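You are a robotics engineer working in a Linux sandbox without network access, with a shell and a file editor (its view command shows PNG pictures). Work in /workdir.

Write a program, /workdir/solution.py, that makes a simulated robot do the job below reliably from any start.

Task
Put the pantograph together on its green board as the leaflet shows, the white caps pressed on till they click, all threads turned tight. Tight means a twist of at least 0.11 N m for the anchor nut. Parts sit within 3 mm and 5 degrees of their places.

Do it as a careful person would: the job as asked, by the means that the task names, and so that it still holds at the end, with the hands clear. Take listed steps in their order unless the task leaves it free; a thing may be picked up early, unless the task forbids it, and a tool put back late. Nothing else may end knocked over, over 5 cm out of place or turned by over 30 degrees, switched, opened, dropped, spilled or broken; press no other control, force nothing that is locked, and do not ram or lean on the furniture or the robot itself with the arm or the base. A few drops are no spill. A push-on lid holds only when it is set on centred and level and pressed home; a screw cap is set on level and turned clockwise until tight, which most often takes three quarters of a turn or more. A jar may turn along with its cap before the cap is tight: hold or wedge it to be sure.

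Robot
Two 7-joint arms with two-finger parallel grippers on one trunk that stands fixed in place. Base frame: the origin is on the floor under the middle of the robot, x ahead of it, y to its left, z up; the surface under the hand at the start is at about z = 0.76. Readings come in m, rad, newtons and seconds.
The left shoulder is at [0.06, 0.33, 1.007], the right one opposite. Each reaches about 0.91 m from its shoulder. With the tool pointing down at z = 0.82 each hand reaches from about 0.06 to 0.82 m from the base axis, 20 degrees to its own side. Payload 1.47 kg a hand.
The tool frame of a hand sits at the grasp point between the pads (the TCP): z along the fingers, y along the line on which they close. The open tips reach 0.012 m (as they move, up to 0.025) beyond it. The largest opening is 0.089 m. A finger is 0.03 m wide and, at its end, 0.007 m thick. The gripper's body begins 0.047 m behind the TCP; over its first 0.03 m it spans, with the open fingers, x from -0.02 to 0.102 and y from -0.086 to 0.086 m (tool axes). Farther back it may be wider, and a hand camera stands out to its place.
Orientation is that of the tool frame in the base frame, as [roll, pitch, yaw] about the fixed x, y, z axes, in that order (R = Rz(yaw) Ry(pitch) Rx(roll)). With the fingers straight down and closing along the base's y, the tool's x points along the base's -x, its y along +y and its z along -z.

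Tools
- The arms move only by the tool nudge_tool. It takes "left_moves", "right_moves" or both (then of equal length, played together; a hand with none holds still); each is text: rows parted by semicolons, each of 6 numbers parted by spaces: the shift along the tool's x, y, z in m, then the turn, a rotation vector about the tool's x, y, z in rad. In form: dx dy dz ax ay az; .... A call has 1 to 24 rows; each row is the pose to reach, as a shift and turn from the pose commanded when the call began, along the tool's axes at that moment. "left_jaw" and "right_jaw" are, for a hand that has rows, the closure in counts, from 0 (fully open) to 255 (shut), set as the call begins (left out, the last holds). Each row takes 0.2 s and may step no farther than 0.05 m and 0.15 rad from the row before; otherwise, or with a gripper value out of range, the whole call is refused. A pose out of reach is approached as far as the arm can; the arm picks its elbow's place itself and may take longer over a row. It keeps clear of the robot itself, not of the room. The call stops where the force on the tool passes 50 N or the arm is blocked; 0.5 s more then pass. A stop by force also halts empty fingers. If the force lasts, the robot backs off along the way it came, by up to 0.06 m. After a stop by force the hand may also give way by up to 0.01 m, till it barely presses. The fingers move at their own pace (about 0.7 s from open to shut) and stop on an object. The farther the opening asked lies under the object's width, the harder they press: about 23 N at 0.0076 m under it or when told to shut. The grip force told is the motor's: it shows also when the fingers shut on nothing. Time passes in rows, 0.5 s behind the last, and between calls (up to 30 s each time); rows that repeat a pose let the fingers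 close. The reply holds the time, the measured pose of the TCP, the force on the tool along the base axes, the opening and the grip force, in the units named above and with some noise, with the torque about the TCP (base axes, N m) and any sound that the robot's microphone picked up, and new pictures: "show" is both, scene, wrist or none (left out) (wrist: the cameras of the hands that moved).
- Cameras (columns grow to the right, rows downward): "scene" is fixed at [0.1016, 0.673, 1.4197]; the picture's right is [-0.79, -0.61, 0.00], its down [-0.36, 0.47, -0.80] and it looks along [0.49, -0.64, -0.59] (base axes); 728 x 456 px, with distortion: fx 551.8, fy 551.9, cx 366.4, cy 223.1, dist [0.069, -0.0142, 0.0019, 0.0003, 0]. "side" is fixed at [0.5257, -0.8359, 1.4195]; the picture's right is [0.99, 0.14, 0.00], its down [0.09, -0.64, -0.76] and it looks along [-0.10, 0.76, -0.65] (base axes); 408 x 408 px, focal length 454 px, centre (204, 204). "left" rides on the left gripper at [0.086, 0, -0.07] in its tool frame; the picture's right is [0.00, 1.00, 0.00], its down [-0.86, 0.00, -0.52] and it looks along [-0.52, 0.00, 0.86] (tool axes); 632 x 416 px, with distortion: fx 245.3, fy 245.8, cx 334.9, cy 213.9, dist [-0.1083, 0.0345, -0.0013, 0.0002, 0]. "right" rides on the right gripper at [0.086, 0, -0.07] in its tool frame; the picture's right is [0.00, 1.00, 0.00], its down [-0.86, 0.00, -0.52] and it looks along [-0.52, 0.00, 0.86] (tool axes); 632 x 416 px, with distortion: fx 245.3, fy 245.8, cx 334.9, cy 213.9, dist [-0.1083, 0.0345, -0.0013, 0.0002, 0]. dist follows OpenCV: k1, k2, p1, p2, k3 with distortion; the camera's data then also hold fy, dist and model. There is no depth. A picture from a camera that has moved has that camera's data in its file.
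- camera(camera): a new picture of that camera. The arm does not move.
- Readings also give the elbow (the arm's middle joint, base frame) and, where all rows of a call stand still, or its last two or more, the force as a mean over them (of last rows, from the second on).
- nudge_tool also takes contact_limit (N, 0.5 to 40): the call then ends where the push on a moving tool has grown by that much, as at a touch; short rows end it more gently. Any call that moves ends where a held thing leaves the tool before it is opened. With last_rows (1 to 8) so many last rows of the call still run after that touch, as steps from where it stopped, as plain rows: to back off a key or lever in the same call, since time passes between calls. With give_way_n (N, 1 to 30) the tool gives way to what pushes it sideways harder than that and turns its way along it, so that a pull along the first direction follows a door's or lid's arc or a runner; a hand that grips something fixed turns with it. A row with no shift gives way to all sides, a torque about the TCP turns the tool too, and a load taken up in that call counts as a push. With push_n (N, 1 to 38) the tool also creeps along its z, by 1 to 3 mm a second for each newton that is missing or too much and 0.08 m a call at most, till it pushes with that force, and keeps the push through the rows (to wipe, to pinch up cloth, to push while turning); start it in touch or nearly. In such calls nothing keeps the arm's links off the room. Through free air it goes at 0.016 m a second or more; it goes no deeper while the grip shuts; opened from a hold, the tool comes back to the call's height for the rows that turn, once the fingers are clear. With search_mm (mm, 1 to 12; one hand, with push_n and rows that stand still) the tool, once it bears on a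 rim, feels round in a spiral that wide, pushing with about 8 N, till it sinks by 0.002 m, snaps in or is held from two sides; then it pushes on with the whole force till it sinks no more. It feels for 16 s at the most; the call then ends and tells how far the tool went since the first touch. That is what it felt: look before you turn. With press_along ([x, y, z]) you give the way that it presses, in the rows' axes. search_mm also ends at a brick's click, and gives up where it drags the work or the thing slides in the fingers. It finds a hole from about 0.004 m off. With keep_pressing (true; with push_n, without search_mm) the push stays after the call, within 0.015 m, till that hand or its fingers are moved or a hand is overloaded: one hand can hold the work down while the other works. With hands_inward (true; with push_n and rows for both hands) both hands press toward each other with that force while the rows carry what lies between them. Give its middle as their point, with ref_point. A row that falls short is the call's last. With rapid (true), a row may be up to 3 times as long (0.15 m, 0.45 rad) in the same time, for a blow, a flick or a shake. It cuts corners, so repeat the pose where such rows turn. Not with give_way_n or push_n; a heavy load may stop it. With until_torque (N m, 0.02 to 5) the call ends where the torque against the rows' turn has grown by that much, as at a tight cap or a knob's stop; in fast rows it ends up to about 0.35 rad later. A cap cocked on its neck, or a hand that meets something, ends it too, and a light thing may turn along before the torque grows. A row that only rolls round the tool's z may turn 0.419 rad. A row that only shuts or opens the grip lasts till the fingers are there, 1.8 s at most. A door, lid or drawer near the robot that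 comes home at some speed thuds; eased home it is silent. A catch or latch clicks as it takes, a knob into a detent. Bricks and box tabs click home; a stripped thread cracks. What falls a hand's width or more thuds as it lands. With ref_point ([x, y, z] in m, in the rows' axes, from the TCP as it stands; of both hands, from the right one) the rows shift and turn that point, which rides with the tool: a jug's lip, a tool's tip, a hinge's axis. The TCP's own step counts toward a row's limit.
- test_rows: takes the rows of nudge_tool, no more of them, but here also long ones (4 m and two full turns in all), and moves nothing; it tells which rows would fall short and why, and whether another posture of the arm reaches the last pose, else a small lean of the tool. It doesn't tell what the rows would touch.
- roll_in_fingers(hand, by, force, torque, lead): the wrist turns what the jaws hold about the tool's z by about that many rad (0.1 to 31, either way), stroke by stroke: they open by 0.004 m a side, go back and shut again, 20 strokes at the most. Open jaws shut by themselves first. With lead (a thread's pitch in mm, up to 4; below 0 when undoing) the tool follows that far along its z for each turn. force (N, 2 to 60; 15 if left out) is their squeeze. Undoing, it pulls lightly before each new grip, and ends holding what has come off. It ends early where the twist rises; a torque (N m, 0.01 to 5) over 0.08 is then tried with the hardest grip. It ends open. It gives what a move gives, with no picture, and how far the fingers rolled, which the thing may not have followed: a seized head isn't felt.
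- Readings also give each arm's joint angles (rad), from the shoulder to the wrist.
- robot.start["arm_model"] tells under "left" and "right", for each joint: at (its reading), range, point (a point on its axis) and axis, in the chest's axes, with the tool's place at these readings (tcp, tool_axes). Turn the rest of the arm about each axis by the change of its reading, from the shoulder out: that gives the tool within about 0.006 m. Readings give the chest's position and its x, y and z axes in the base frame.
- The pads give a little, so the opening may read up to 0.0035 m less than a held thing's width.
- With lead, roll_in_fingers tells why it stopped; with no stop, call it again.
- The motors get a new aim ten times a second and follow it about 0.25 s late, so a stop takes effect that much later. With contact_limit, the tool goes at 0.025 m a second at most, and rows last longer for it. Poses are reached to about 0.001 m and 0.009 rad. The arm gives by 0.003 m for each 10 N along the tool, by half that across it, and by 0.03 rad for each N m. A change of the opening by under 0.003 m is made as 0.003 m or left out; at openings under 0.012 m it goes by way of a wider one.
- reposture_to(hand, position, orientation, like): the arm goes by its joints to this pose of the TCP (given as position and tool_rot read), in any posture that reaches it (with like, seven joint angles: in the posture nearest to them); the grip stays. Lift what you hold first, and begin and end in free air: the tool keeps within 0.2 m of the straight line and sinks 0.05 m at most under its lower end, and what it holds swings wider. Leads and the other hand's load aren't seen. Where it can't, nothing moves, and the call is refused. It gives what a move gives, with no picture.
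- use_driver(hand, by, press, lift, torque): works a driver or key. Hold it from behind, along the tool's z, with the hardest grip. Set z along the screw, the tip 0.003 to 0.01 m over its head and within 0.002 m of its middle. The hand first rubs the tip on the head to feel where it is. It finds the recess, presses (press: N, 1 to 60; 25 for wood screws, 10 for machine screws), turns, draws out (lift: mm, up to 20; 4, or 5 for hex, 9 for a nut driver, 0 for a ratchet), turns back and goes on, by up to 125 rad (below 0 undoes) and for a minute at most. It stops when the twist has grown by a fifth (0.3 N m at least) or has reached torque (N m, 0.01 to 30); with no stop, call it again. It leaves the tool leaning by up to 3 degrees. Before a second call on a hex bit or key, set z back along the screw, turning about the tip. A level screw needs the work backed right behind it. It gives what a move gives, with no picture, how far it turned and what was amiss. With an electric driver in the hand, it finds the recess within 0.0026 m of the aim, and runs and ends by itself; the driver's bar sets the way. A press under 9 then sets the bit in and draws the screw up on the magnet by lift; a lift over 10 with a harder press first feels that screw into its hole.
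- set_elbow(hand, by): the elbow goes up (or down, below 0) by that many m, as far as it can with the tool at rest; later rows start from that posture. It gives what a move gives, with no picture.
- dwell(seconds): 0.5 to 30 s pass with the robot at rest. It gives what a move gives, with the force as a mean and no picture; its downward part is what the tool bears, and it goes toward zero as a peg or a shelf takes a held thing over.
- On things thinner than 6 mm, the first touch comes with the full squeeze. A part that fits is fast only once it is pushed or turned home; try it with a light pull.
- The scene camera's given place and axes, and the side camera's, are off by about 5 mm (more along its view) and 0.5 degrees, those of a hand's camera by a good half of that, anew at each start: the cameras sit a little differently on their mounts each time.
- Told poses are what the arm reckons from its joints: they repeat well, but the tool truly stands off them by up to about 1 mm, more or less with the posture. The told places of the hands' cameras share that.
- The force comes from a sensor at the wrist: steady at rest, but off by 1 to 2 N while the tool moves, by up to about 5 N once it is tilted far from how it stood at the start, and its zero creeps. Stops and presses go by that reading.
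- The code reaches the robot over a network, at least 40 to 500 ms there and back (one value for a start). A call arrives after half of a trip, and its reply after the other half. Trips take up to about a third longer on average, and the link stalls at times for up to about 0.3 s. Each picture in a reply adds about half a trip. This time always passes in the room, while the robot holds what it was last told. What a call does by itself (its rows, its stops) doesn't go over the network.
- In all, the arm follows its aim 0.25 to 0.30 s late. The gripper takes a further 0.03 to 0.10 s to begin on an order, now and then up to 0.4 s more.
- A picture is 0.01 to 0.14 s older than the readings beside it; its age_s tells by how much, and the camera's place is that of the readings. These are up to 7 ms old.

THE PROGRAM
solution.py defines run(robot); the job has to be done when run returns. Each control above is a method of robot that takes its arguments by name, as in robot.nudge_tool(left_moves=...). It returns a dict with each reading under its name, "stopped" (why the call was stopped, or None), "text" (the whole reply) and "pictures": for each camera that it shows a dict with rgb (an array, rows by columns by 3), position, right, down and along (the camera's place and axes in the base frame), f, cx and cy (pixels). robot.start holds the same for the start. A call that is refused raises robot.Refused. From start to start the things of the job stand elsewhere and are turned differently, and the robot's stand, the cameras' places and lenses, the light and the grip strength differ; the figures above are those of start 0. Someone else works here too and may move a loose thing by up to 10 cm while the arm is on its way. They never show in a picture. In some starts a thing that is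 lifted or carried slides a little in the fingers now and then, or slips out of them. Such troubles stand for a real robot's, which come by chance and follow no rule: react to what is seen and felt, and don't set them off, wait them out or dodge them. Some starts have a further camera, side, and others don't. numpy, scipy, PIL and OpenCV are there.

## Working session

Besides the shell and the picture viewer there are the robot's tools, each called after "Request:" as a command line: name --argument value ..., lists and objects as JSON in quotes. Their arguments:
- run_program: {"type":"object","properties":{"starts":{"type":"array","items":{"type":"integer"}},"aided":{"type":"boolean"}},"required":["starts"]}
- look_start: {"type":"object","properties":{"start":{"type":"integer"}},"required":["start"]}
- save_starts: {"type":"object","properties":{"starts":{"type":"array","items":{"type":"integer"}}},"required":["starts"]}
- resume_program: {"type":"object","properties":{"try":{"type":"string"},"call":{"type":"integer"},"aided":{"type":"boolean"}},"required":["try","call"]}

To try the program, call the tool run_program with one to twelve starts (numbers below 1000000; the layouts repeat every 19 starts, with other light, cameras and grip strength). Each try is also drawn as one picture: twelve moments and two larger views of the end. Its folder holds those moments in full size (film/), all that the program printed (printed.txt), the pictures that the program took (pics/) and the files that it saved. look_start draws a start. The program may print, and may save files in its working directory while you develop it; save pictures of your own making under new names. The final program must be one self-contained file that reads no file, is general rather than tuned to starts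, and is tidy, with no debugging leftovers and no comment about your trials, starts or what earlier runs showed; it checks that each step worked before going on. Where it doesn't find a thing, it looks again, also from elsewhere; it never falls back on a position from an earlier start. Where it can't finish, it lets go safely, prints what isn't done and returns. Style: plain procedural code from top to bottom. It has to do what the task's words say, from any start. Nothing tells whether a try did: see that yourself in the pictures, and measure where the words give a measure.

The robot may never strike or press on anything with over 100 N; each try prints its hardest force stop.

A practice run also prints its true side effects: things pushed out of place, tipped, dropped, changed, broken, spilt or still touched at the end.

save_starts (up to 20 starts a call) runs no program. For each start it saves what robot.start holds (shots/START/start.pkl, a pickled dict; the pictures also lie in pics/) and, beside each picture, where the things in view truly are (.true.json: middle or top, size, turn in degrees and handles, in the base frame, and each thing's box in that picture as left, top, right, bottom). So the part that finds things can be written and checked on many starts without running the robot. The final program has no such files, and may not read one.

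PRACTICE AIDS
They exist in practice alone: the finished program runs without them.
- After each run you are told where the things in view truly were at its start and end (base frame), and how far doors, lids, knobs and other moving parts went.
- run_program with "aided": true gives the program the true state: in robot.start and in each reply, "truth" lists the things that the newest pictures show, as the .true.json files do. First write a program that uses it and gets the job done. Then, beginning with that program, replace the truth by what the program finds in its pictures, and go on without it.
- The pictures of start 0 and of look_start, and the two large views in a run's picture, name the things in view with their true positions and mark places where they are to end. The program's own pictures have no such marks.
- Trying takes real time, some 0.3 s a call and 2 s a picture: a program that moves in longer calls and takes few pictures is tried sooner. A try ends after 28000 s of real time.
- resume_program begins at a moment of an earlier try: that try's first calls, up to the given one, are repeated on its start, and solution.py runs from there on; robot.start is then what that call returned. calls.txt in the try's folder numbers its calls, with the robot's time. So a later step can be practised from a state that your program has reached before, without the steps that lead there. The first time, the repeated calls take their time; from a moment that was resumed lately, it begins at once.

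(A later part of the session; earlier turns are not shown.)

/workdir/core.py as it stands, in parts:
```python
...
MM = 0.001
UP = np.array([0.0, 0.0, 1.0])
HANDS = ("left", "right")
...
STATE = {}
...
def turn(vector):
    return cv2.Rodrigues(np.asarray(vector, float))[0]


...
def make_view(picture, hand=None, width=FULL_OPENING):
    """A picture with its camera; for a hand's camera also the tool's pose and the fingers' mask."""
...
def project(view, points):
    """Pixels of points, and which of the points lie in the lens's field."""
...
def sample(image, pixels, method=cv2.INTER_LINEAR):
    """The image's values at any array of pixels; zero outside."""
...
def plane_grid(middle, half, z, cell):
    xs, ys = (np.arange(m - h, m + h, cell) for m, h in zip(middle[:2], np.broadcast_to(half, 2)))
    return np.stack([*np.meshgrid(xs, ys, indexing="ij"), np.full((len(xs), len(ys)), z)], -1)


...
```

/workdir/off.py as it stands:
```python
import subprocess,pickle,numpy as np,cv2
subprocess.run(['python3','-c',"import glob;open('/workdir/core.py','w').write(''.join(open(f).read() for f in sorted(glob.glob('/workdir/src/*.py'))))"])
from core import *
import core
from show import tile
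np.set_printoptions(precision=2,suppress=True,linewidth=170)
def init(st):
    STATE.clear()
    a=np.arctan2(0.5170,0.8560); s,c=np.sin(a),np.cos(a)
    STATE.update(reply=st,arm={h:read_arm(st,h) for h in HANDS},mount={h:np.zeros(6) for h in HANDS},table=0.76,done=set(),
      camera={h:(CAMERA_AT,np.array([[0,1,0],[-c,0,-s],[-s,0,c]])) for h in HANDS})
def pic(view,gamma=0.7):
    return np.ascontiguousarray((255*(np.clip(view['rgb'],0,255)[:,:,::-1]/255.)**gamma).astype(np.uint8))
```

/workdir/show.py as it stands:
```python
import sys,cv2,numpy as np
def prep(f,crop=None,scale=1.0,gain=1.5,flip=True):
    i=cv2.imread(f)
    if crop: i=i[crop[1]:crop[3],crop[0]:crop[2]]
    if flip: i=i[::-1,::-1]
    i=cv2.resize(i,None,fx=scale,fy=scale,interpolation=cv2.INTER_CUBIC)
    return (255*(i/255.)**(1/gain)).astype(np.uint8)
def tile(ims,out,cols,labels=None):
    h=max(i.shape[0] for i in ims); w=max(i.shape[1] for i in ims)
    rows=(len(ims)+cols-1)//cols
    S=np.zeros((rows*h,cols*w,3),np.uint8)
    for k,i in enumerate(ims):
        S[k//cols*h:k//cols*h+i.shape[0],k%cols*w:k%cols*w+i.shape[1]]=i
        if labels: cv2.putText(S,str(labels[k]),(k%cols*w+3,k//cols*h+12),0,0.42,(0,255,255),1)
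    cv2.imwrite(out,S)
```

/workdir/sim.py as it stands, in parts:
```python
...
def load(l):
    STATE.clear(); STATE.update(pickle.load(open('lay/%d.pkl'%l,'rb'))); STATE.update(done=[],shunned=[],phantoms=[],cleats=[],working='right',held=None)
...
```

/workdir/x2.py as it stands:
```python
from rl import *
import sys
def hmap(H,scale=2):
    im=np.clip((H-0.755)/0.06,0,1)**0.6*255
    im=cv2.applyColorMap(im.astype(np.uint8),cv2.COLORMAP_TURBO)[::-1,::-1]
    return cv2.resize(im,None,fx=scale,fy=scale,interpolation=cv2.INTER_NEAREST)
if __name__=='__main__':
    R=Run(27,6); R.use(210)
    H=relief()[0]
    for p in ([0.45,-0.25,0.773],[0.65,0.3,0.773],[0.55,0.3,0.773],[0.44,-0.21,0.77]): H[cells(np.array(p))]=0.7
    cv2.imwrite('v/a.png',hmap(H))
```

Request:
run_program --starts '[105,106,107,108,109,110,111,112]' --aided false

```text
start 105: the program ran to its end; ended at 2012 s after 521 calls; force stops 0; side effects: none; picture: runs/044_start105/film.png
truly, at the start (base frame, m): setting board middle [0.466, 0.069, 0.778], turned -93.0 degrees; pivot foot middle [0.511, -0.259, 0.782], turned -129.0 degrees; pivot foot middle [0.518, -0.303, 0.782], turned 37.0 degrees; pivot foot middle [0.378, -0.246, 0.782], turned -153.0 degrees; tracer foot middle [0.574, -0.333, 0.778], turned 85.0 degrees; long arm middle [0.46, 0.439, 0.776], turned 2.0 degrees; long arm middle [0.462, 0.389, 0.776], turned 2.0 degrees; short arm middle [0.464, 0.339, 0.776], turned 2.0 degrees; short arm middle [0.466, 0.289, 0.776], turned 2.0 degrees; lead holder middle [0.431, -0.192, 0.773], turned -161.0 degrees; ring weight middle [0.443, -0.236, 0.771], turned 149.0 degrees; pivot cap middle [0.588, -0.283, 0.772], turned 175.0 degrees; pivot cap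 middle [0.328, -0.283, 0.769], turned -79.0 degrees; pivot cap middle [0.586, -0.201, 0.772], turned 41.0 degrees; pivot cap middle [0.444, -0.333, 0.766], turned -132.0 degrees; anchor nut middle [0.331, -0.31, 0.767], turned 104.0 degrees
truly, at the end (base frame, m): setting board middle [0.466, 0.069, 0.778], turned -92.0 degrees; pivot foot middle [0.472, 0.134, 0.783], turned -160.0 degrees; pivot foot middle [0.549, 0.066, 0.783], turned 176.0 degrees; pivot foot middle [0.466, 0.004, 0.783], turned -141.0 degrees; tracer foot middle [0.389, 0.072, 0.783], turned 110.0 degrees; long arm middle [0.466, 0.004, 0.788], turned 37.0 degrees; long arm middle [0.472, 0.134, 0.783], turned -41.0 degrees; short arm middle [0.427, 0.038, 0.783], turned -42.0 degrees; short arm middle [0.43, 0.103, 0.788], turned 37.0 degrees; lead holder middle [0.384, -0.057, 0.798], turned -79.0 degrees; ring weight middle [0.385, -0.057, 0.813], turned 178.0 degrees; pivot cap middle [0.466, 0.004, 0.798], turned -124.0 degrees; pivot cap middle [0.549, 0.066, 0.798], turned 31.0 degrees; pivot cap middle [0.472, 0.134, 0.798], turned -68.0 degrees; pivot cap middle [0.389, 0.072, 0.798], turned -160.0 degrees; anchor nut middle [0.394, 0.202, 0.792], turned -9.0 degrees
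cap left: a part slipped out of the right hand
ring: a ring is not where it was seen
The pantograph is put together.

start 106: the program ran to its end; ended at 2042 s after 493 calls; force stops 0; side effects: none; picture: runs/044_start106/film.png
truly, at the start (base frame, m): setting board middle [0.518, -0.022, 0.778], turned -88.0 degrees; pivot foot middle [0.568, -0.401, 0.782], turned -158.0 degrees; pivot foot middle [0.478, -0.21, 0.779], turned -54.0 degrees; pivot foot middle [0.616, -0.316, 0.782], turned -105.0 degrees; tracer foot middle [0.45, -0.434, 0.778], turned -115.0 degrees; long arm middle [0.516, 0.351, 0.776], turned 0.0 degrees; long arm middle [0.516, 0.301, 0.776], turned 0.0 degrees; short arm middle [0.516, 0.251, 0.776], turned 0.0 degrees; short arm middle [0.516, 0.201, 0.776], turned 0.0 degrees; lead holder middle [0.405, -0.386, 0.773], turned -143.0 degrees; ring weight middle [0.477, -0.357, 0.771], turned -80.0 degrees; pivot cap middle [0.41, -0.252, 0.772], turned -45.0 degrees; pivot cap middle [0.64, -0.426, 0.77], turned -70.0 degrees; pivot cap middle [0.376, -0.327, 0.769], turned -87.0 degrees; pivot cap middle [0.483, -0.292, 0.772], turned 3.0 degrees; anchor nut middle [0.519, -0.415, 0.772], turned 148.0 degrees
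truly, at the end (base frame, m): setting board middle [0.518, -0.023, 0.778], turned -88.0 degrees; pivot foot middle [0.6, -0.02, 0.783], turned -139.0 degrees; pivot foot middle [0.523, -0.088, 0.783], turned -26.0 degrees; pivot foot middle [0.518, 0.042, 0.783], turned -59.0 degrees; tracer foot middle [0.441, -0.027, 0.783], turned 17.0 degrees; long arm middle [0.523, -0.088, 0.788], turned 41.0 degrees; long arm middle [0.518, 0.042, 0.783], turned -37.0 degrees; short arm middle [0.482, -0.058, 0.783], turned -37.0 degrees; short arm middle [0.48, 0.008, 0.788], turned 42.0 degrees; lead holder middle [0.446, -0.156, 0.798], turned 146.0 degrees; ring weight middle [0.446, -0.156, 0.813], turned -16.0 degrees; pivot cap middle [0.518, 0.042, 0.798], turned -18.0 degrees; pivot cap middle [0.441, -0.027, 0.798], turned 23.0 degrees; pivot cap middle [0.6, -0.02, 0.798], turned 67.0 degrees; pivot cap middle [0.523, -0.088, 0.798], turned 18.0 degrees; anchor nut middle [0.435, 0.104, 0.792], turned -142.0 degrees
foot left: a foot is not where it was seen
The right arm keeps its posture: it found no way there; nothing moved
The pantograph is put together.

start 107: the program ran to its end; ended at 1367 s after 332 calls; force stops 0; side effects: none; picture: runs/044_start107/film.png
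truly, at the start (base frame, m): setting board middle [0.443, 0.029, 0.778], turned -90.0 degrees; pivot foot middle [0.388, -0.245, 0.782], turned 125.0 degrees; pivot foot middle [0.531, -0.258, 0.782], turned -70.0 degrees; pivot foot middle [0.414, -0.297, 0.782], turned -96.0 degrees; tracer foot middle [0.589, -0.394, 0.771], turned 6.0 degrees; long arm middle [0.454, 0.393, 0.776], turned 3.0 degrees; long arm middle [0.457, 0.343, 0.776], turned 3.0 degrees; short arm middle [0.46, 0.293, 0.776], turned 3.0 degrees; short arm middle [0.463, 0.244, 0.776], turned 3.0 degrees; lead holder middle [0.618, -0.158, 0.767], turned -76.0 degrees; ring weight middle [0.419, -0.367, 0.771], turned 31.0 degrees; pivot cap middle [0.371, -0.31, 0.772], turned 96.0 degrees; pivot cap middle [0.33, -0.336, 0.766], turned 122.0 degrees; pivot cap middle [0.573, -0.274, 0.772], turned -76.0 degrees; pivot cap middle [0.523, -0.301, 0.772], turned 161.0 degrees; anchor nut middle [0.474, -0.243, 0.772], turned 64.0 degrees
truly, at the end (base frame, m): setting board middle [0.443, 0.027, 0.778], turned -90.0 degrees; pivot foot middle [0.526, 0.027, 0.783], turned -125.0 degrees; pivot foot middle [0.445, 0.091, 0.783], turned 38.0 degrees; pivot foot middle [0.446, -0.038, 0.783], turned -2.0 degrees; tracer foot middle [0.366, 0.026, 0.783], turned 57.0 degrees; long arm middle [0.447, -0.038, 0.788], turned 39.0 degrees; long arm middle [0.445, 0.091, 0.783], turned -39.0 degrees; short arm middle [0.405, 0.059, 0.788], turned 40.0 degrees; short arm middle [0.406, -0.007, 0.783], turned -39.0 degrees; lead holder middle [0.367, -0.103, 0.798], turned 163.0 degrees; ring weight middle [0.368, -0.103, 0.813], turned 63.0 degrees; pivot cap middle [0.366, 0.026, 0.798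], turned 134.0 degrees; pivot cap middle [0.445, 0.091, 0.798], turned 158.0 degrees; pivot cap middle [0.446, -0.038, 0.798], turned -57.0 degrees; pivot cap middle [0.526, 0.027, 0.798], turned -157.0 degrees; anchor nut middle [0.365, 0.156, 0.792], turned 170.0 degrees
The left arm keeps its posture: it found no way there; nothing moved
The pantograph is put together.

start 108: the program ran to its end; ended at 2301 s after 576 calls; force stops 0; side effects: none; picture: runs/044_start108/film.png
truly, at the start (base frame, m): setting board middle [0.661, 0.071, 0.778], turned -86.0 degrees; pivot foot middle [0.763, -0.175, 0.782], turned 14.0 degrees; pivot foot middle [0.55, -0.195, 0.782], turned 122.0 degrees; pivot foot middle [0.678, -0.294, 0.782], turned -15.0 degrees; tracer foot middle [0.809, -0.162, 0.782], turned -108.0 degrees; long arm middle [0.677, 0.441, 0.776], turned -3.0 degrees; long arm middle [0.674, 0.391, 0.776], turned -3.0 degrees; short arm middle [0.671, 0.341, 0.776], turned -3.0 degrees; short arm middle [0.669, 0.291, 0.776], turned -3.0 degrees; lead holder middle [0.528, -0.145, 0.767], turned -16.0 degrees; ring weight middle [0.63, -0.134, 0.771], turned -73.0 degrees; pivot cap middle [0.757, -0.262, 0.772], turned -72.0 degrees; pivot cap middle [0.641, -0.2, 0.772], turned -18.0 degrees; pivot cap middle [0.541, -0.259, 0.772], turned 163.0 degrees; pivot cap middle [0.633, -0.242, 0.772], turned 96.0 degrees; anchor nut middle [0.717, -0.202, 0.772], turned -131.0 degrees
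truly, at the end (base frame, m): setting board middle [0.661, 0.071, 0.778], turned -86.0 degrees; pivot foot middle [0.659, 0.136, 0.783], turned 54.0 degrees; pivot foot middle [0.744, 0.077, 0.783], turned 154.0 degrees; pivot foot middle [0.669, 0.007, 0.783], turned 18.0 degrees; tracer foot middle [0.584, 0.065, 0.783], turned -91.0 degrees; long arm middle [0.678, 0.373, 0.773], turned 2.0 degrees; long arm middle [0.659, 0.136, 0.783], turned -35.0 degrees; short arm middle [0.626, 0.036, 0.783], turned -35.0 degrees; short arm middle [0.669, 0.291, 0.776], turned -3.0 degrees; lead holder middle [0.528, -0.145, 0.767], turned -16.0 degrees; ring weight middle [0.63, -0.134, 0.771], turned -73.0 degrees; pivot cap middle [0.757, -0.262, 0.772], turned -72.0 degrees; pivot cap middle [0.641, -0.2, 0.772], turned -18.0 degrees; pivot cap middle [0.541, -0.259, 0.772], turned 163.0 degrees; pivot cap middle [0.633, -0.242, 0.772], turned 96.0 degrees; anchor nut middle [0.717, -0.202, 0.772], turned -131.0 degrees
arm 3: a part slipped out of the left hand
arm 3: there is no way to take a long as it lies
arm 3: there is no way to take a long as it lies
arm 3: there is no way to take a long as it lies
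arm 3: there is no way to take a long as it lies
arm 3: there is no way to take a long as it lies
arm 3: there is no way to take a long as it lies
arm 3: there is no way to take a long as it lies
arm 3: there is no way to take a long as it lies
arm 3: there is no way to take a long as it lies
arm 3: there is no way to take a long as it lies
arm 3: there is no way to take a long as it lies
arm 3: there is no way to take a long as it lies
arm 3: there is no way to take a long as it lies
arm 3: there is no way to take a long as it lies
arm 3: there is no way to take a long as it lies
Not done: arm 3, arm 4, cap left, cap top, cap right, cap tracer, nut, holder, ring.

start 109: the program ran to its end; ended at 1818 s after 444 calls; force stops 0; side effects: none; picture: runs/044_start109/film.png
truly, at the start (base frame, m): setting board middle [0.68, 0.12, 0.778], turned -90.0 degrees; pivot foot middle [0.714, -0.125, 0.782], turned 162.0 degrees; pivot foot middle [0.632, -0.199, 0.782], turned -40.0 degrees; pivot foot middle [0.723, -0.214, 0.782], turned -63.0 degrees; tracer foot middle [0.785, -0.284, 0.778], turned -90.0 degrees; long arm middle [0.675, 0.491, 0.776], turned 1.0 degrees; long arm middle [0.676, 0.441, 0.776], turned 1.0 degrees; short arm middle [0.676, 0.391, 0.776], turned 1.0 degrees; short arm middle [0.677, 0.341, 0.776], turned 1.0 degrees; lead holder middle [0.718, -0.179, 0.773], turned -106.0 degrees; ring weight middle [0.658, -0.281, 0.769], turned -97.0 degrees; pivot cap middle [0.789, -0.092, 0.772], turned 142.0 degrees; pivot cap middle [0.542, -0.21, 0.772], turned -161.0 degrees; pivot cap middle [0.669, -0.131, 0.772], turned 164.0 degrees; pivot cap middle [0.641, -0.093, 0.772], turned 159.0 degrees; anchor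 nut middle [0.541, -0.075, 0.772], turned 7.0 degrees
truly, at the end (base frame, m): setting board middle [0.679, 0.119, 0.778], turned -89.0 degrees; pivot foot middle [0.681, 0.184, 0.783], turned -136.0 degrees; pivot foot middle [0.682, 0.054, 0.783], turned 4.0 degrees; pivot foot middle [0.762, 0.119, 0.783], turned -72.0 degrees; tracer foot middle [0.602, 0.118, 0.783], turned -2.0 degrees; long arm middle [0.682, 0.054, 0.788], turned 39.0 degrees; long arm middle [0.681, 0.184, 0.783], turned -39.0 degrees; short arm middle [0.641, 0.152, 0.788], turned 40.0 degrees; short arm middle [0.642, 0.086, 0.783], turned -39.0 degrees; lead holder middle [0.603, -0.011, 0.798], turned 123.0 degrees; ring weight middle [0.603, -0.011, 0.813], turned -82.0 degrees; pivot cap middle [0.682, 0.054, 0.798], turned 150.0 degrees; pivot cap middle [0.762, 0.119, 0.798], turned -129.0 degrees; pivot cap middle [0.681, 0.184, 0.798], turned -145.0 degrees; pivot cap middle [0.602, 0.118, 0.798], turned 173.0 degrees; anchor nut middle [0.6, 0.248, 0.792], turned 85.0 degrees
foot top: a foot is not where it was seen
foot tracer: a part slipped out of the right hand
The pantograph is put together.

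start 110: the program ran to its end; ended at 1393 s after 374 calls; force stops 0; side effects: none; picture: runs/044_start110/film.png
truly, at the start (base frame, m): setting board middle [0.514, 0.076, 0.778], turned -87.0 degrees; pivot foot middle [0.596, -0.304, 0.782], turned -70.0 degrees; pivot foot middle [0.673, -0.149, 0.778], turned 13.0 degrees; pivot foot middle [0.552, -0.252, 0.782], turned -30.0 degrees; tracer foot middle [0.402, -0.255, 0.782], turned -57.0 degrees; long arm middle [0.514, 0.449, 0.776], turned -3.0 degrees; long arm middle [0.512, 0.399, 0.776], turned -3.0 degrees; short arm middle [0.51, 0.349, 0.776], turned -3.0 degrees; short arm middle [0.507, 0.299, 0.776], turned -3.0 degrees; lead holder middle [0.5, -0.294, 0.773], turned 145.0 degrees; ring weight middle [0.401, -0.315, 0.771], turned -159.0 degrees; pivot cap middle [0.575, -0.176, 0.772], turned 26.0 degrees; pivot cap middle [0.413, -0.111, 0.769], turned -80.0 degrees; pivot cap middle [0.415, -0.2, 0.772], turned -58.0 degrees; pivot cap middle [0.659, -0.204, 0.772], turned -141.0 degrees; anchor nut middle [0.468, -0.185, 0.772], turned -147.0 degrees
truly, at the end (base frame, m): setting board middle [0.514, 0.076, 0.778], turned -87.0 degrees; pivot foot middle [0.597, 0.08, 0.783], turned -38.0 degrees; pivot foot middle [0.514, 0.141, 0.783], turned 34.0 degrees; pivot foot middle [0.521, 0.011, 0.783], turned -15.0 degrees; tracer foot middle [0.437, 0.072, 0.783], turned -23.0 degrees; long arm middle [0.521, 0.012, 0.788], turned 42.0 degrees; long arm middle [0.514, 0.141, 0.783], turned -36.0 degrees; short arm middle [0.479, 0.041, 0.783], turned -36.0 degrees; short arm middle [0.475, 0.106, 0.788], turned 42.0 degrees; lead holder middle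 [0.444, -0.057, 0.798], turned -72.0 degrees; ring weight middle [0.444, -0.057, 0.813], turned -129.0 degrees; pivot cap middle [0.521, 0.011, 0.798], turned 43.0 degrees; pivot cap middle [0.437, 0.072, 0.798], turned -23.0 degrees; pivot cap middle [0.514, 0.141, 0.798], turned -54.0 degrees; pivot cap middle [0.597, 0.08, 0.798], turned -112.0 degrees; anchor nut middle [0.43, 0.202, 0.792], turned -145.0 degrees
The right arm keeps its posture: it found no way there; nothing moved
holder: a holder is not where it was seen
The pantograph is put together.

start 111: the program ran to its end; ended at 1358 s after 314 calls; force stops 0; side effects: none; picture: runs/044_start111/film.png
truly, at the start (base frame, m): setting board middle [0.61, 0.067, 0.778], turned -87.0 degrees; pivot foot middle [0.753, -0.169, 0.782], turned -80.0 degrees; pivot foot middle [0.728, -0.255, 0.782], turned -126.0 degrees; pivot foot middle [0.567, -0.333, 0.776], turned -34.0 degrees; tracer foot middle [0.504, -0.237, 0.782], turned 153.0 degrees; long arm middle [0.615, 0.451, 0.776], turned 5.0 degrees; long arm middle [0.619, 0.401, 0.776], turned 5.0 degrees; short arm middle [0.623, 0.351, 0.776], turned 5.0 degrees; short arm middle [0.627, 0.301, 0.776], turned 5.0 degrees; lead holder middle [0.543, -0.286, 0.773], turned 47.0 degrees; ring weight middle [0.671, -0.147, 0.771], turned -85.0 degrees; pivot cap middle [0.753, -0.216, 0.772], turned 81.0 degrees; pivot cap middle [0.668, -0.188, 0.772], turned 57.0 degrees; pivot cap middle [0.739, -0.331, 0.766], turned 47.0 degrees; pivot cap middle [0.579, -0.148, 0.772], turned 138.0 degrees; anchor nut middle [0.515, -0.194, 0.772], turned 101.0 degrees
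truly, at the end (base frame, m): setting board middle [0.608, 0.068, 0.778], turned -86.0 degrees; pivot foot middle [0.691, 0.074, 0.783], turned -66.0 degrees; pivot foot middle [0.616, 0.004, 0.783], turned -94.0 degrees; pivot foot middle [0.607, 0.134, 0.783], turned -72.0 degrees; tracer foot middle [0.532, 0.064, 0.783], turned 162.0 degrees; long arm middle [0.615, 0.004, 0.788], turned 42.0 degrees; long arm middle [0.607, 0.134, 0.783], turned -36.0 degrees; short arm middle [0.57, 0.099, 0.788], turned 43.0 degrees; short arm middle [0.574, 0.034, 0.783], turned -36.0 degrees; lead holder middle [0.539, -0.066, 0.798], turned 168.0 degrees; ring weight middle [0.539, -0.065, 0.813], turned -82.0 degrees; pivot cap middle [0.616, 0.004, 0.798], turned 96.0 degrees; pivot cap middle [0.691, 0.074, 0.798], turned 125.0 degrees; pivot cap middle [0.532, 0.064, 0.798], turned 92.0 degrees; pivot cap middle [0.607, 0.134, 0.798], turned 133.0 degrees; anchor nut middle [0.523, 0.193, 0.792], turned 129.0 degrees
The pantograph is put together.

start 112: the program ran to its end; ended at 1470 s after 388 calls; force stops 0; side effects: none; picture: runs/044_start112/film.png
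truly, at the start (base frame, m): setting board middle [0.516, -0.024, 0.778], turned -88.0 degrees; pivot foot middle [0.672, -0.238, 0.776], turned -109.0 degrees; pivot foot middle [0.412, -0.349, 0.782], turned 175.0 degrees; pivot foot middle [0.65, -0.287, 0.782], turned 130.0 degrees; tracer foot middle [0.463, -0.262, 0.782], turned 45.0 degrees; long arm middle [0.518, 0.345, 0.776], turned -5.0 degrees; long arm middle [0.514, 0.295, 0.776], turned -5.0 degrees; short arm middle [0.51, 0.246, 0.776], turned -5.0 degrees; short arm middle [0.506, 0.196, 0.776], turned -5.0 degrees; lead holder middle [0.457, -0.198, 0.767], turned -66.0 degrees; ring weight middle [0.516, -0.297, 0.771], turned -173.0 degrees; pivot cap middle [0.411, -0.239, 0.772], turned -173.0 degrees; pivot cap middle [0.377, -0.284, 0.766], turned -176.0 degrees; pivot cap middle [0.587, -0.346, 0.772], turned 18.0 degrees; pivot cap middle [0.614, -0.235, 0.772], turned -28.0 degrees; anchor nut middle [0.527, -0.237, 0.772], turned -5.0 degrees
truly, at the end (base frame, m): setting board middle [0.516, -0.024, 0.778], turned -88.0 degrees; pivot foot middle [0.599, -0.02, 0.783], turned -86.0 degrees; pivot foot middle [0.521, -0.089, 0.783], turned -158.0 degrees; pivot foot middle [0.516, 0.042, 0.783], turned 168.0 degrees; tracer foot middle [0.439, -0.027, 0.783], turned 157.0 degrees; long arm middle [0.522, -0.088, 0.788], turned 41.0 degrees; long arm middle [0.516, 0.042, 0.783], turned -37.0 degrees; short arm middle [0.477, 0.007, 0.788], turned 42.0 degrees; short arm middle [0.48, -0.058, 0.783], turned -36.0 degrees; lead holder middle [0.444, -0.156, 0.798], turned -56.0 degrees; ring weight middle [0.444, -0.156, 0.813], turned -152.0 degrees; pivot cap middle [0.599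, -0.02, 0.798], turned -161.0 degrees; pivot cap middle [0.439, -0.027, 0.798], turned -118.0 degrees; pivot cap middle [0.516, 0.042, 0.798], turned 68.0 degrees; pivot cap middle [0.521, -0.089, 0.798], turned -5.0 degrees; anchor nut middle [0.434, 0.103, 0.792], turned 37.0 degrees
foot left: a part slipped out of the right hand
foot tracer: a tracer is not where it was seen
The pantograph is put together.
```

```bash
cd /workdir && ls runs/044_start108 runs/044_start108/pics | tail -30; ls runs/044_start108/film; grep -n "held thing\|slip" runs/044_start108/calls.txt | head; head -c 1500 runs/044_start108/calls.txt; cat rl.py
```

```text
620_left.json
620_left.png
622_right.json
622_right.png
625_right.json
625_right.png
626_right.json
626_right.png
627_right.json
627_right.png
628_right.json
628_right.png
629_right.json
629_right.png
630_right.json
630_right.png
631_right.json
631_right.png
635_left.json
635_left.png
636_left.json
636_left.png
637_left.json
637_left.png
640_left.json
640_left.png
641_left.json
641_left.png
642_left.json
642_left.png
00_0s.png
01_49s.png
02_100s.png
03_187s.png
04_321s.png
05_498s.png
06_817s.png
07_1012s.png
08_1261s.png
09_1558s.png
10_1921s.png
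11_2301s.png
1 5.5 s nudge_tool
2 7.8 s nudge_tool
3 12.8 s nudge_tool
4 17.9 s nudge_tool
5 19.9 s nudge_tool
6 23.2 s nudge_tool
7 26.6 s nudge_tool
8 29.9 s nudge_tool
9 33.0 s nudge_tool
10 36.3 s nudge_tool
11 39.8 s nudge_tool
12 43.1 s nudge_tool
13 48.7 s nudge_tool
14 53.2 s nudge_tool
15 56.5 s nudge_tool
16 59.8 s nudge_tool
17 62.0 s nudge_tool
18 63.8 s reposture_to
19 67.4 s nudge_tool
20 70.5 s nudge_tool
21 73.8 s nudge_tool
22 77.3 s nudge_tool
23 80.7 s nudge_tool
24 87.0 s nudge_tool
25 88.1 s nudge_tool
26 91.2 s nudge_tool
27 94.2 s nudge_tool
28 97.2 s nudge_tool
29 100.3 s nudge_tool
30 103.6 s nudge_tool
31 106.9 s nudge_tool
32 109.8 s nudge_tool
33 113.8 s nudge_tool
34 118.8 s nudge_tool
35 122.1 s nudge_tool
36 125.2 s nudge_tool
37 128.3 s nudge_tool
38 131.4 s nudge_tool
39 134.5 s nudge_tool
40 137.6 s nudge_tool
41 140.5 s nudge_tool
42 163.2 s nudge_tool
43 167.8 s nudge_tool
44 172.3 s nudge_tool
45 186.9 s nudge_tool
46 189.6 s nudge_tool
47 191.6 s nudge_tool
48 193.5 s nudge_tool
49 198.4 s nudge_tool
50 200.3 s nudge_tool
51 202.2 s nudge_tool
52 204.8 s nudge_tool
53 206.5 s nudge_tool
54 207.9 s nudge_tool
55 211.8 s nudge_tool
56 215.5 s nudge_tool
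57 219.3 s nudge_tool
58 224.4 s nudge_tool
59 226.5 s nudge_tool
60 231.0 s nudge_tool
61 235.5 s nudge_tool
62 252.2 s nudge_tool
63 258.6 s nudge_tool
64 260.4 s nudge_tool
65 263.9 s nudge_tool
66 265.9 s nudge_tool
67 267.8 s nudge_tool
68 272.7 s nudge_tool
69 274.6 s nudge_tool
70 276.4 s nudge_tofrom vw import *
import glob,time,os
NAME={'pivot foot':'foot','tracer foot':'tracer','pivot cap':'cap','anchor nut':'nut','ring weight':'ring','lead holder':'holder','long arm':'long','short arm':'short','setting board':'board'}
class Run:
    def __init__(s,run,start=None):
        s.dir=[d for d in sorted(glob.glob('/workdir/runs/%03d_*'%run)) if start is None or d.endswith('start%d'%start)][0]
        s.LOG,s.RAW,s.ST,s.CALLS=pickle.load(open(s.dir+'/log.pkl','rb')); s.use()
        s.lines=open(s.dir+('/notes.txt' if os.path.exists(s.dir+'/notes.txt') else '/printed.txt')).read().split('\n')
    def use(s,n=None):
        STATE.clear(); STATE.update(s.ST)
        if n:
            r=s.RAW[n-1]; STATE.update(board=r['board'],done=list(r['done']),held=r['held']); STATE['reply']=s.CALLS[r['call']-1][2]
            if 'loose' in r: STATE['loose']=r['loose']
    def view(s,n):
        r=s.RAW[n-1]; p=dict(r['picture']); p['rgb']=cv2.imdecode(p['rgb'],1); v=make_view(p,r['hand'],r['width']); v['truth']=r['truth']; v['n']=n; return v
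    def truth(s,n,kind,near=None):
        T=[t for t in s.RAW[n-1]['truth'] or [] if NAME.get(t['name'])==kind]
        if near is not None: T=sorted(T,key=lambda t:length(np.array(t['centre'])-near))
        return T[0] if T else None
    def marks(s,pat):
        import re
        return [(int(re.search(r'#(\d+) c',l).group(1)),l) for l in s.lines if re.search(pat,l) and '#' in l]
def board_overlay(v,scale=2,reach=3):
    im=cv2.resize(pic(v,0.6),None,fx=scale,fy=scale,interpolation=cv2.INTER_CUBIC)
    P,N,off,size,found=find_edges(v,board_contour(v),reach)
    px=project(v,P)[0]
    for p,o,s,f in zip(px,off,size,found):
        cv2.circle(im,tuple(((p+0.5)*scale-0.5).round().astype(int)),1,(255,0,255) if f and abs(o/s)<0.8 else (0,255,255) if f else (0,0,255),-1)
    return np.ascontiguousarray(im[::-1,::-1])
```

View /workdir/runs/044_start108/film.png

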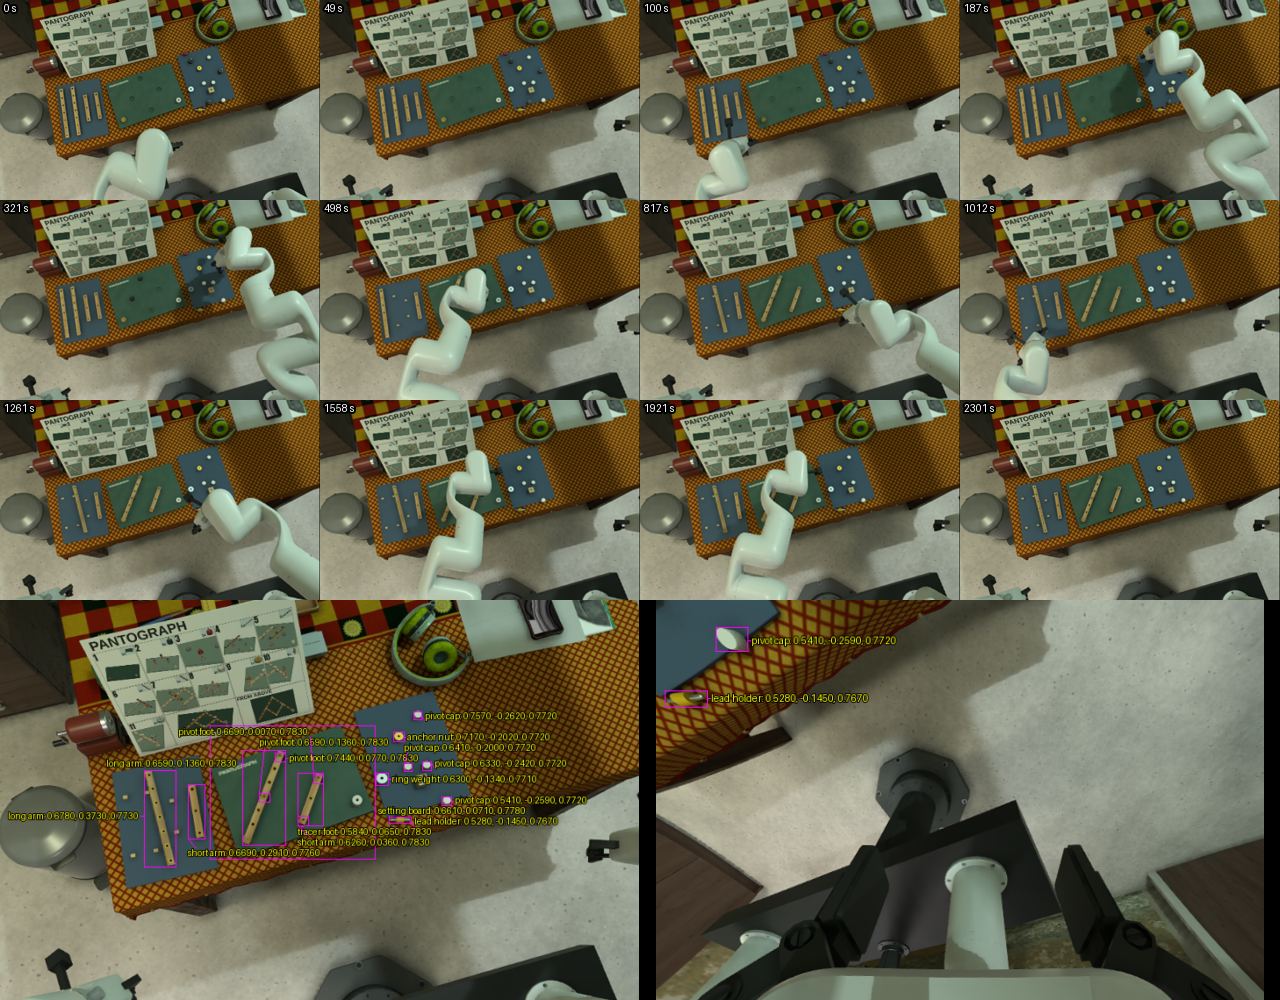

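```bash
cd /workdir && cat vw.py | head -60; cat why.py; cat sim.py | head -60; python3 - <<'E'
import cv2,numpy as np
d='/workdir/runs/044_start108/pics/'
ims=[cv2.imread(d+f)[::-1,::-1] for f in ('635_left.png','636_left.png','637_left.png','641_left.png')]
cv2.imwrite('/workdir/v/a.png',np.vstack([np.hstack(ims[:2]),np.hstack(ims[2:])]))
E
cat runs/044_start108/pics/636_left.json
```

```text
import sys
from off import *
def load(run):
    import glob
    d=glob.glob(f'/workdir/runs/{int(run):03d}_*')[0]
    L,S=pickle.load(open(d+'/log.pkl','rb')); STATE.update(S)
    for t,v in L:
        for x in (v if isinstance(v,list) else [v]):
            if isinstance(x,dict) and 'rgb' in x: x['rgb']=x['rgb'].astype(np.float32)
    return L
def crop(v,box=(235,100,435,300),s=2):
    return cv2.resize(pic(v)[box[1]:box[3],box[0]:box[2]][::-1,::-1],None,fx=s,fy=s,interpolation=cv2.INTER_CUBIC)
if __name__=='__main__':
    L=load(sys.argv[1]); 
    if len(sys.argv)<3: print([(i,t) for i,(t,v) in enumerate(L)])
    else:
        idx=eval(sys.argv[2]); box=eval(sys.argv[3]) if len(sys.argv)>3 else (235,100,435,300); s=float(sys.argv[4]) if len(sys.argv)>4 else 2
        tile([crop(L[i][1],box,s) for i in idx],'v/a.png',int(1600/((box[2]-box[0])*s)),[f'{i} {L[i][0]}' for i in idx])
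def overlay(v,kind,pose,half=22,res=0.2,centre=None):
    c=pose[0] if centre is None else centre; d=unit(c-v['place']); r=v['axes'][0]*-1; r=unit(r-d*(r@d)); dn=np.cross(d,r)
    g=np.arange(-half,half,res)*MM
    im=pic({'rgb':sample(v['rgb'],project(v,c+g[None,:,None]*r+g[:,None,None]*dn)[0],cv2.INTER_CUBIC)},0.6)
    if kind is None: return im
    if kind in ARM_HOLES: P=placed(arm_contour(kind,(v['place']-pose[0])@pose[1]),*pose)[0]; vis=ol=np.ones(len(P),bool)
    else: P,T,O,vis,ol=part_contour(kind,pose[0],pose[1][:,2],v['place'])
    X=v['place']+(P-v['place'])*(length(c-v['place'])/((P-v['place'])@d))[:,None]-c
    for x,a,b in zip(X,vis,ol):
        if a: cv2.circle(im,(int(round((x@r/MM+half)/res)),int(round((x@dn/MM+half)/res))),0,(255,0,255) if b else (255,255,0),-1)
    return im
from rl import *
from x2 import hmap
def state_at(R,n):
    """state just after picture n's inspect"""
    R.use(min(n+1,len(R.RAW))); STATE['shunned']=[]; STATE['held']=None
    sv=[x for t,m,x in R.LOG if t=='survey' and m<=n][-1]; STATE['table']=sv['table'].copy()
def part_near(kind,p): return min([q for q in STATE['loose'] if q['kind']==kind],key=lambda q:length(q['pose'][0]-p))
def local_map(p,r=90,s=2):
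    H=np.pad(relief()[0],r); c=cells(np.array(p)); return hmap(H[c[0]:c[0]+2*r,c[1]:c[1]+2*r],s)
def show(plan):
    if not plan: print(None); return
    st=compose(plan['start'],invert(plan['hold']))
    print(plan['hand'],round(plan['cost'],2),plan['hold'][0]*1000,'lean',np.degrees(np.arcsin(st[1][2,:2])).round(),np.degrees(np.arcsin(plan['end tool'][1][2,0])).round(),'head',np.degrees(bearing(st[1][:,0])).round(),np.degrees(bearing(plan['end tool'][1][:,0])).round(),plan['end'][0],np.degrees([bearing(plan['end'][1][:,2]),tilt_of(plan['end'])]).round(),'drop',round(plan['drop']*1000,1))
def stances(part,choices,hand,k=4):
    maps=relief(without=part); w=grips(part,None)[0]; out=[]
    for cost,hold in holds(part['kind'],w):
        st=best_stance(hand,choices,hold,w,maps,20)
        if st:
            out.append((round(cost+st[0],2),np.round(hold[0]*1000,1).tolist(),np.degrees(np.arcsin(st[2][1][2,:2])).round().tolist()))
    print(hand,len(out),sorted(out)[:k])
def reasons(part,choices,hand,manner=None,top=6):
    maps=relief(without=part); w,ways=grips(part,manner); out=[]; f,b=hand_points(w,w+SLACK)
    for cost,hold in ways:
        axes=choices[1]@hold[1].T; pl=choices[0]-axes@hold[0]; lean=np.degrees(np.arccos(np.clip(-axes[:,2,2],-1,1))); k=lean<61
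        if not k.any(): continue
        axes,pl,lean=axes[k],pl[k],lean[k]
        lf=(lift_needed(maps[1],pl,axes,f)+0.0007)*1000; lb=(lift_needed(maps[1],pl,axes,b)+0.002)*1000
        out+=[(max(a,0)+max(c,0),round(cost,2),round(a,1),round(c,1),int(l),int(np.degrees(bearing(x[:,0]))),p,x) for a,c,l,p,x in zip(lf,lb,lean,pl,axes)]
    out.sort(key=lambda o:o[:2]); print(hand,manner,len(out),'clear',sum(o[0]==0 for o in out))
    for o in out[:top]: print('   ',[float(x) for x in o[1:6]],strain(hand,o[6],o[7]),elbow_up(hand,o[6],o[7])[0])
from off import *
import sys,time
def load(l):
    STATE.clear(); STATE.update(pickle.load(open('lay/%d.pkl'%l,'rb'))); STATE.update(done=[],shunned=[],phantoms=[],cleats=[],working='right',held=None)
def desc(plan):
    st=compose(plan['start'],invert(plan['hold'])); ang=lambda a:int(round(np.degrees(np.arccos(np.clip(-a[2,2],-1,1)))))
    return '%s%.1f(%d/%d%s%s)'%(plan['hand'][0],plan['cost'],ang(st[1]),ang(plan['end tool'][1]),' d%.0f'%(plan['drop']*1000) if plan['drop']>0.001 else '',' F' if abs(plan['hold'][1][1,2])>0.9 and plan['part']['kind'] in SHAPES else '')
def simulate(l,until=None):
    load(l); out=[]; t0=time.process_time()
    for step in STEPS:
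        if step==until: return
        kind=STEPS[step][0]; s=step.replace('foot ','f').replace('cap ','c').replace('arm ','a')[:3]+':'
        for k in range(5):
            ps=[p for p in STATE['loose'] if p['kind']==kind]
            if not ps: s+='MISSING'; break
            part=max(ps,key=merit)
            plan=plan_fitting(step,part,6 if part.get('laid') else 4); fit=bool(plan)
            plan=plan or plan_set_down(step,part)
            if not plan: s+='NOWAY%s'%np.round(part['pose'][0],3); STATE['loose']=[p for p in STATE['loose'] if p is not part]; break
            STATE['loose']=[p for p in STATE['loose'] if p is not part]
            if kind in ARM_HALF: STATE['cleats'].append((kind,(part['pose'][0]-UP*5*MM,part['pose'][1])))
            if fit:
                if plan['cost']>0.9 or k: s+=desc(plan)
                else: s=''
                break
            o,f=plan['end']; s+='['+desc(plan)+'>%.2f,%.2f]'%tuple(o[:2])
            if kind in SHAPES and tilt_of((o,f))<0.6:
                o=o+UP*(depth_below(kind,UP)-depth_below(kind,f[:,2])); f=np.eye(3)
            STATE['loose'].append(dict(kind=kind,pose=(o,f),score=9,laid=True))
        else: s+='LOOP'
        STATE['done'].append(step)
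        if s: out.append(s)
    print(l,'%ds'%(time.process_time()-t0),' '.join(out),flush=True)
if __name__=='__main__':
    for l in sys.argv[1:]: simulate(int(l))
{"position": [0.7372, -0.0302, 0.9164], "right": [-0.4688, -0.8833, 0.0015], "down": [-0.7553, 0.4017, 0.5179], "along": [-0.4581, 0.2416, -0.8554], "f": 245.3, "cx": 334.9, "cy": 213.9, "fy": 245.8, "dist": [-0.1083, 0.0345, -0.0013, 0.0002, 0], "model": "radial", "age_s": 0.033}
```

View /workdir/v/a.png

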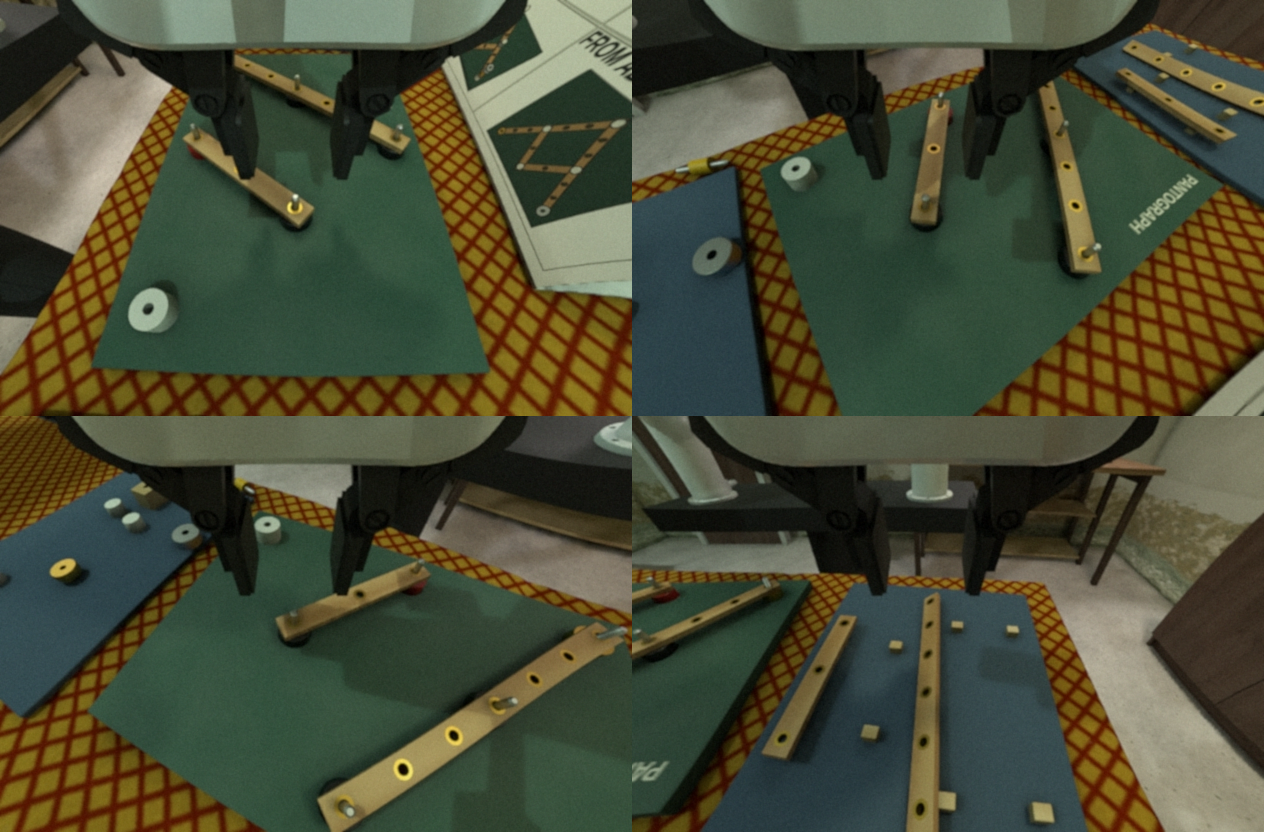

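```bash
cd /workdir && cat dev2.py tmp_stop.py; cat off.py | head -40; awk '{print}' runs/044_start108/calls.txt | sed -n 130,185p | tr '\n' ';'; ls runs/044_start108/pics | grep png | sed -n 75,120p | tr '\n' ' '
```

```text
import pickle,time,cProfile,pstats,io
np.set_printoptions(precision=3,suppress=True,linewidth=200)
LOG=[];RAW=[];CALLS=[]
def fmt(x):
    if isinstance(x,(float,np.floating)): return '%.2f'%x
    if isinstance(x,np.ndarray): return str(np.round(x,3 if np.abs(x).max()<1.2 and x.size==3 and abs(x.flat[2]-0.78)<0.05 else 1).tolist()).replace(', ',' ')
    if isinstance(x,list): return '['+' '.join(map(fmt,x))+']'
    return str(x)
import builtins
NOTES=open('notes.txt','w')
def note(*a): builtins.print(' '.join(map(fmt,a)),'#%d c%d'%(len(RAW),len(CALLS)),file=NOTES,flush=True)
def print(*a):
    builtins.print(*a); note('!!',*a)
def keep(tag,x): LOG.append((tag,len(RAW),x))
_last_view=last_view
def last_view(hand):
    v=_last_view(hand)
    p=dict(STATE['reply']['pictures'][hand]); p['rgb']=cv2.imencode('.png',p['rgb'])[1]
    RAW.append(dict(hand=hand,width=v['width'],picture=p,truth=STATE['reply'].get('truth'),t=STATE['reply']['time_s'],board=STATE.get('board'),done=list(STATE['done']),held=STATE['held'] and dict(STATE['held']),call=len(CALLS),loose=[dict(p) for p in STATE['loose']]))
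    return v
class Proxy:
    def __init__(s,r): s.r=r; s.start=r.start; s.Refused=r.Refused
    def __getattr__(s,n):
        def f(**k):
            rep=getattr(s.r,n)(**k)
            CALLS.append((n,k,{a:b for a,b in rep.items() if a not in('pictures','truth')},dict(STATE['aim'])))
            return rep
        return f
_run=run
PROFILE=False
def run(robot):
    t=time.process_time(); w=time.time(); pr=cProfile.Profile(time.process_time) if PROFILE else None
    try:
        if pr: pr.enable()
        _run(Proxy(robot))
    finally:
        if pr:
            pr.disable(); s=io.StringIO(); pstats.Stats(pr,stream=s).sort_stats('cumulative').print_stats(70); open('prof.txt','w').write(s.getvalue())
        print('cpu',round(time.process_time()-t),'wall',round(time.time()-w),'sim',STATE['reply']['time_s'],'pictures',len(RAW),'calls',len(CALLS))
        pickle.dump((LOG,RAW,{k:v for k,v in STATE.items() if k not in("robot","reply","views","setbacks")},CALLS),open('log.pkl','wb'))
SETBACKS=[]
_survey=survey
def survey():
    SETBACKS.append(1)
    if len(SETBACKS)>6: raise SystemError('too many surveys')
    return _survey()
import subprocess,pickle,numpy as np,cv2
subprocess.run(['python3','-c',"import glob;open('/workdir/core.py','w').write(''.join(open(f).read() for f in sorted(glob.glob('/workdir/src/*.py'))))"])
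from core import *
import core
from show import tile
np.set_printoptions(precision=2,suppress=True,linewidth=170)
def init(st):
    STATE.clear()
    a=np.arctan2(0.5170,0.8560); s,c=np.sin(a),np.cos(a)
    STATE.update(reply=st,arm={h:read_arm(st,h) for h in HANDS},mount={h:np.zeros(6) for h in HANDS},table=0.76,done=set(),
      camera={h:(CAMERA_AT,np.array([[0,1,0],[-c,0,-s],[-s,0,c]])) for h in HANDS})
def pic(view,gamma=0.7):
    return np.ascontiguousarray((255*(np.clip(view['rgb'],0,255)[:,:,::-1]/255.)**gamma).astype(np.uint8))
130 481.9 s nudge_tool;131 484.6 s nudge_tool;132 486.6 s nudge_tool;133 488.5 s nudge_tool;134 493.2 s nudge_tool;135 495.1 s nudge_tool;136 498.3 s nudge_tool;137 500.0 s nudge_tool;138 501.4 s nudge_tool;139 505.2 s nudge_tool;140 508.9 s nudge_tool;141 512.6 s nudge_tool;142 517.9 s nudge_tool;143 519.9 s nudge_tool;144 524.0 s nudge_tool;145 528.1 s nudge_tool;146 532.8 s nudge_tool;147 535.5 s nudge_tool;148 537.5 s nudge_tool;149 539.4 s nudge_tool;150 541.4 s nudge_tool;151 543.2 s nudge_tool;152 544.8 s nudge_tool;153 545.6 s nudge_tool;154 549.6 s nudge_tool;155 553.0 s nudge_tool;156 556.1 s nudge_tool;157 559.0 s nudge_tool;158 562.1 s nudge_tool;159 565.6 s nudge_tool;160 568.9 s nudge_tool;161 571.8 s nudge_tool;162 575.5 s nudge_tool;163 580.8 s nudge_tool;164 583.9 s nudge_tool;165 586.8 s nudge_tool;166 589.9 s nudge_tool;167 592.2 s nudge_tool;168 593.9 s reposture_to;169 596.6 s nudge_tool;170 599.7 s nudge_tool;171 602.8 s nudge_tool;172 605.7 s nudge_tool;173 622.8 s nudge_tool;174 628.2 s nudge_tool;175 629.2 s nudge_tool;176 632.9 s nudge_tool;177 636.7 s nudge_tool;178 641.5 s nudge_tool;179 645.6 s nudge_tool;180 649.7 s nudge_tool;181 654.8 s nudge_tool;182 660.0 s nudge_tool;183 663.1 s nudge_tool;184 666.2 s nudge_tool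;185 669.1 s nudge_tool;144_right.png 145_right.png 147_left.png 148_left.png 150_left.png 151_left.png 153_left.png 155_left.png 156_left.png 161_left.png 162_left.png 163_left.png 165_left.png 166_left.png 168_left.png 169_left.png 171_left.png 173_left.png 174_left.png 179_left.png 180_left.png 181_left.png 183_left.png 184_left.png 185_left.png 187_left.png 189_left.png 195_left.png 196_left.png 197_left.png 199_left.png 200_left.png 201_left.png 202_left.png 203_left.png 205_right.png 206_right.png 207_right.png 209_right.png 212_right.png 213_right.png 214_right.png 215_right.png 219_left.png 220_left.png 221_left.png 
```

```bash
cd /workdir && cat > cl.py <<'E'
from off import *
import json,glob,sys
def pview(f):
    p=json.load(open(f[:-4]+'.json')); p['rgb']=cv2.imread(f)[:,:,::-1]
    return make_view(p,f.split('_')[-1][:-4],0.04)
STATE.update(mount={h:np.zeros(6) for h in HANDS})
ims=[]
for n in (640,641,642,199):
    v=pview('runs/044_start108/pics/%d_left.png'%n)
    g=plane_grid([0,0],[0.14,0.1],0,0.4*MM)@turn(UP*np.radians(-3)).T+[0.674,0.391,0.7735]
    im=pic({'rgb':sample(v['rgb'],project(v,g)[0],cv2.INTER_CUBIC)},0.7)
    for k in range(-120,121,20):
        y=int((k+140)/0.4); cv2.line(im,(0,y),(12,y),(0,255,255)); cv2.putText(im,str(k),(14,y+4),0,0.35,(0,255,255))
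    for k in (-50,0,50):
        x=int((k+100)/0.4); cv2.line(im,(x,0),(x,700),(255,0,255))
    ims.append(im)
cv2.imwrite('v/a.png',np.hstack(ims[:3]))
E
python3 cl.py
```

```text
(no output)
```

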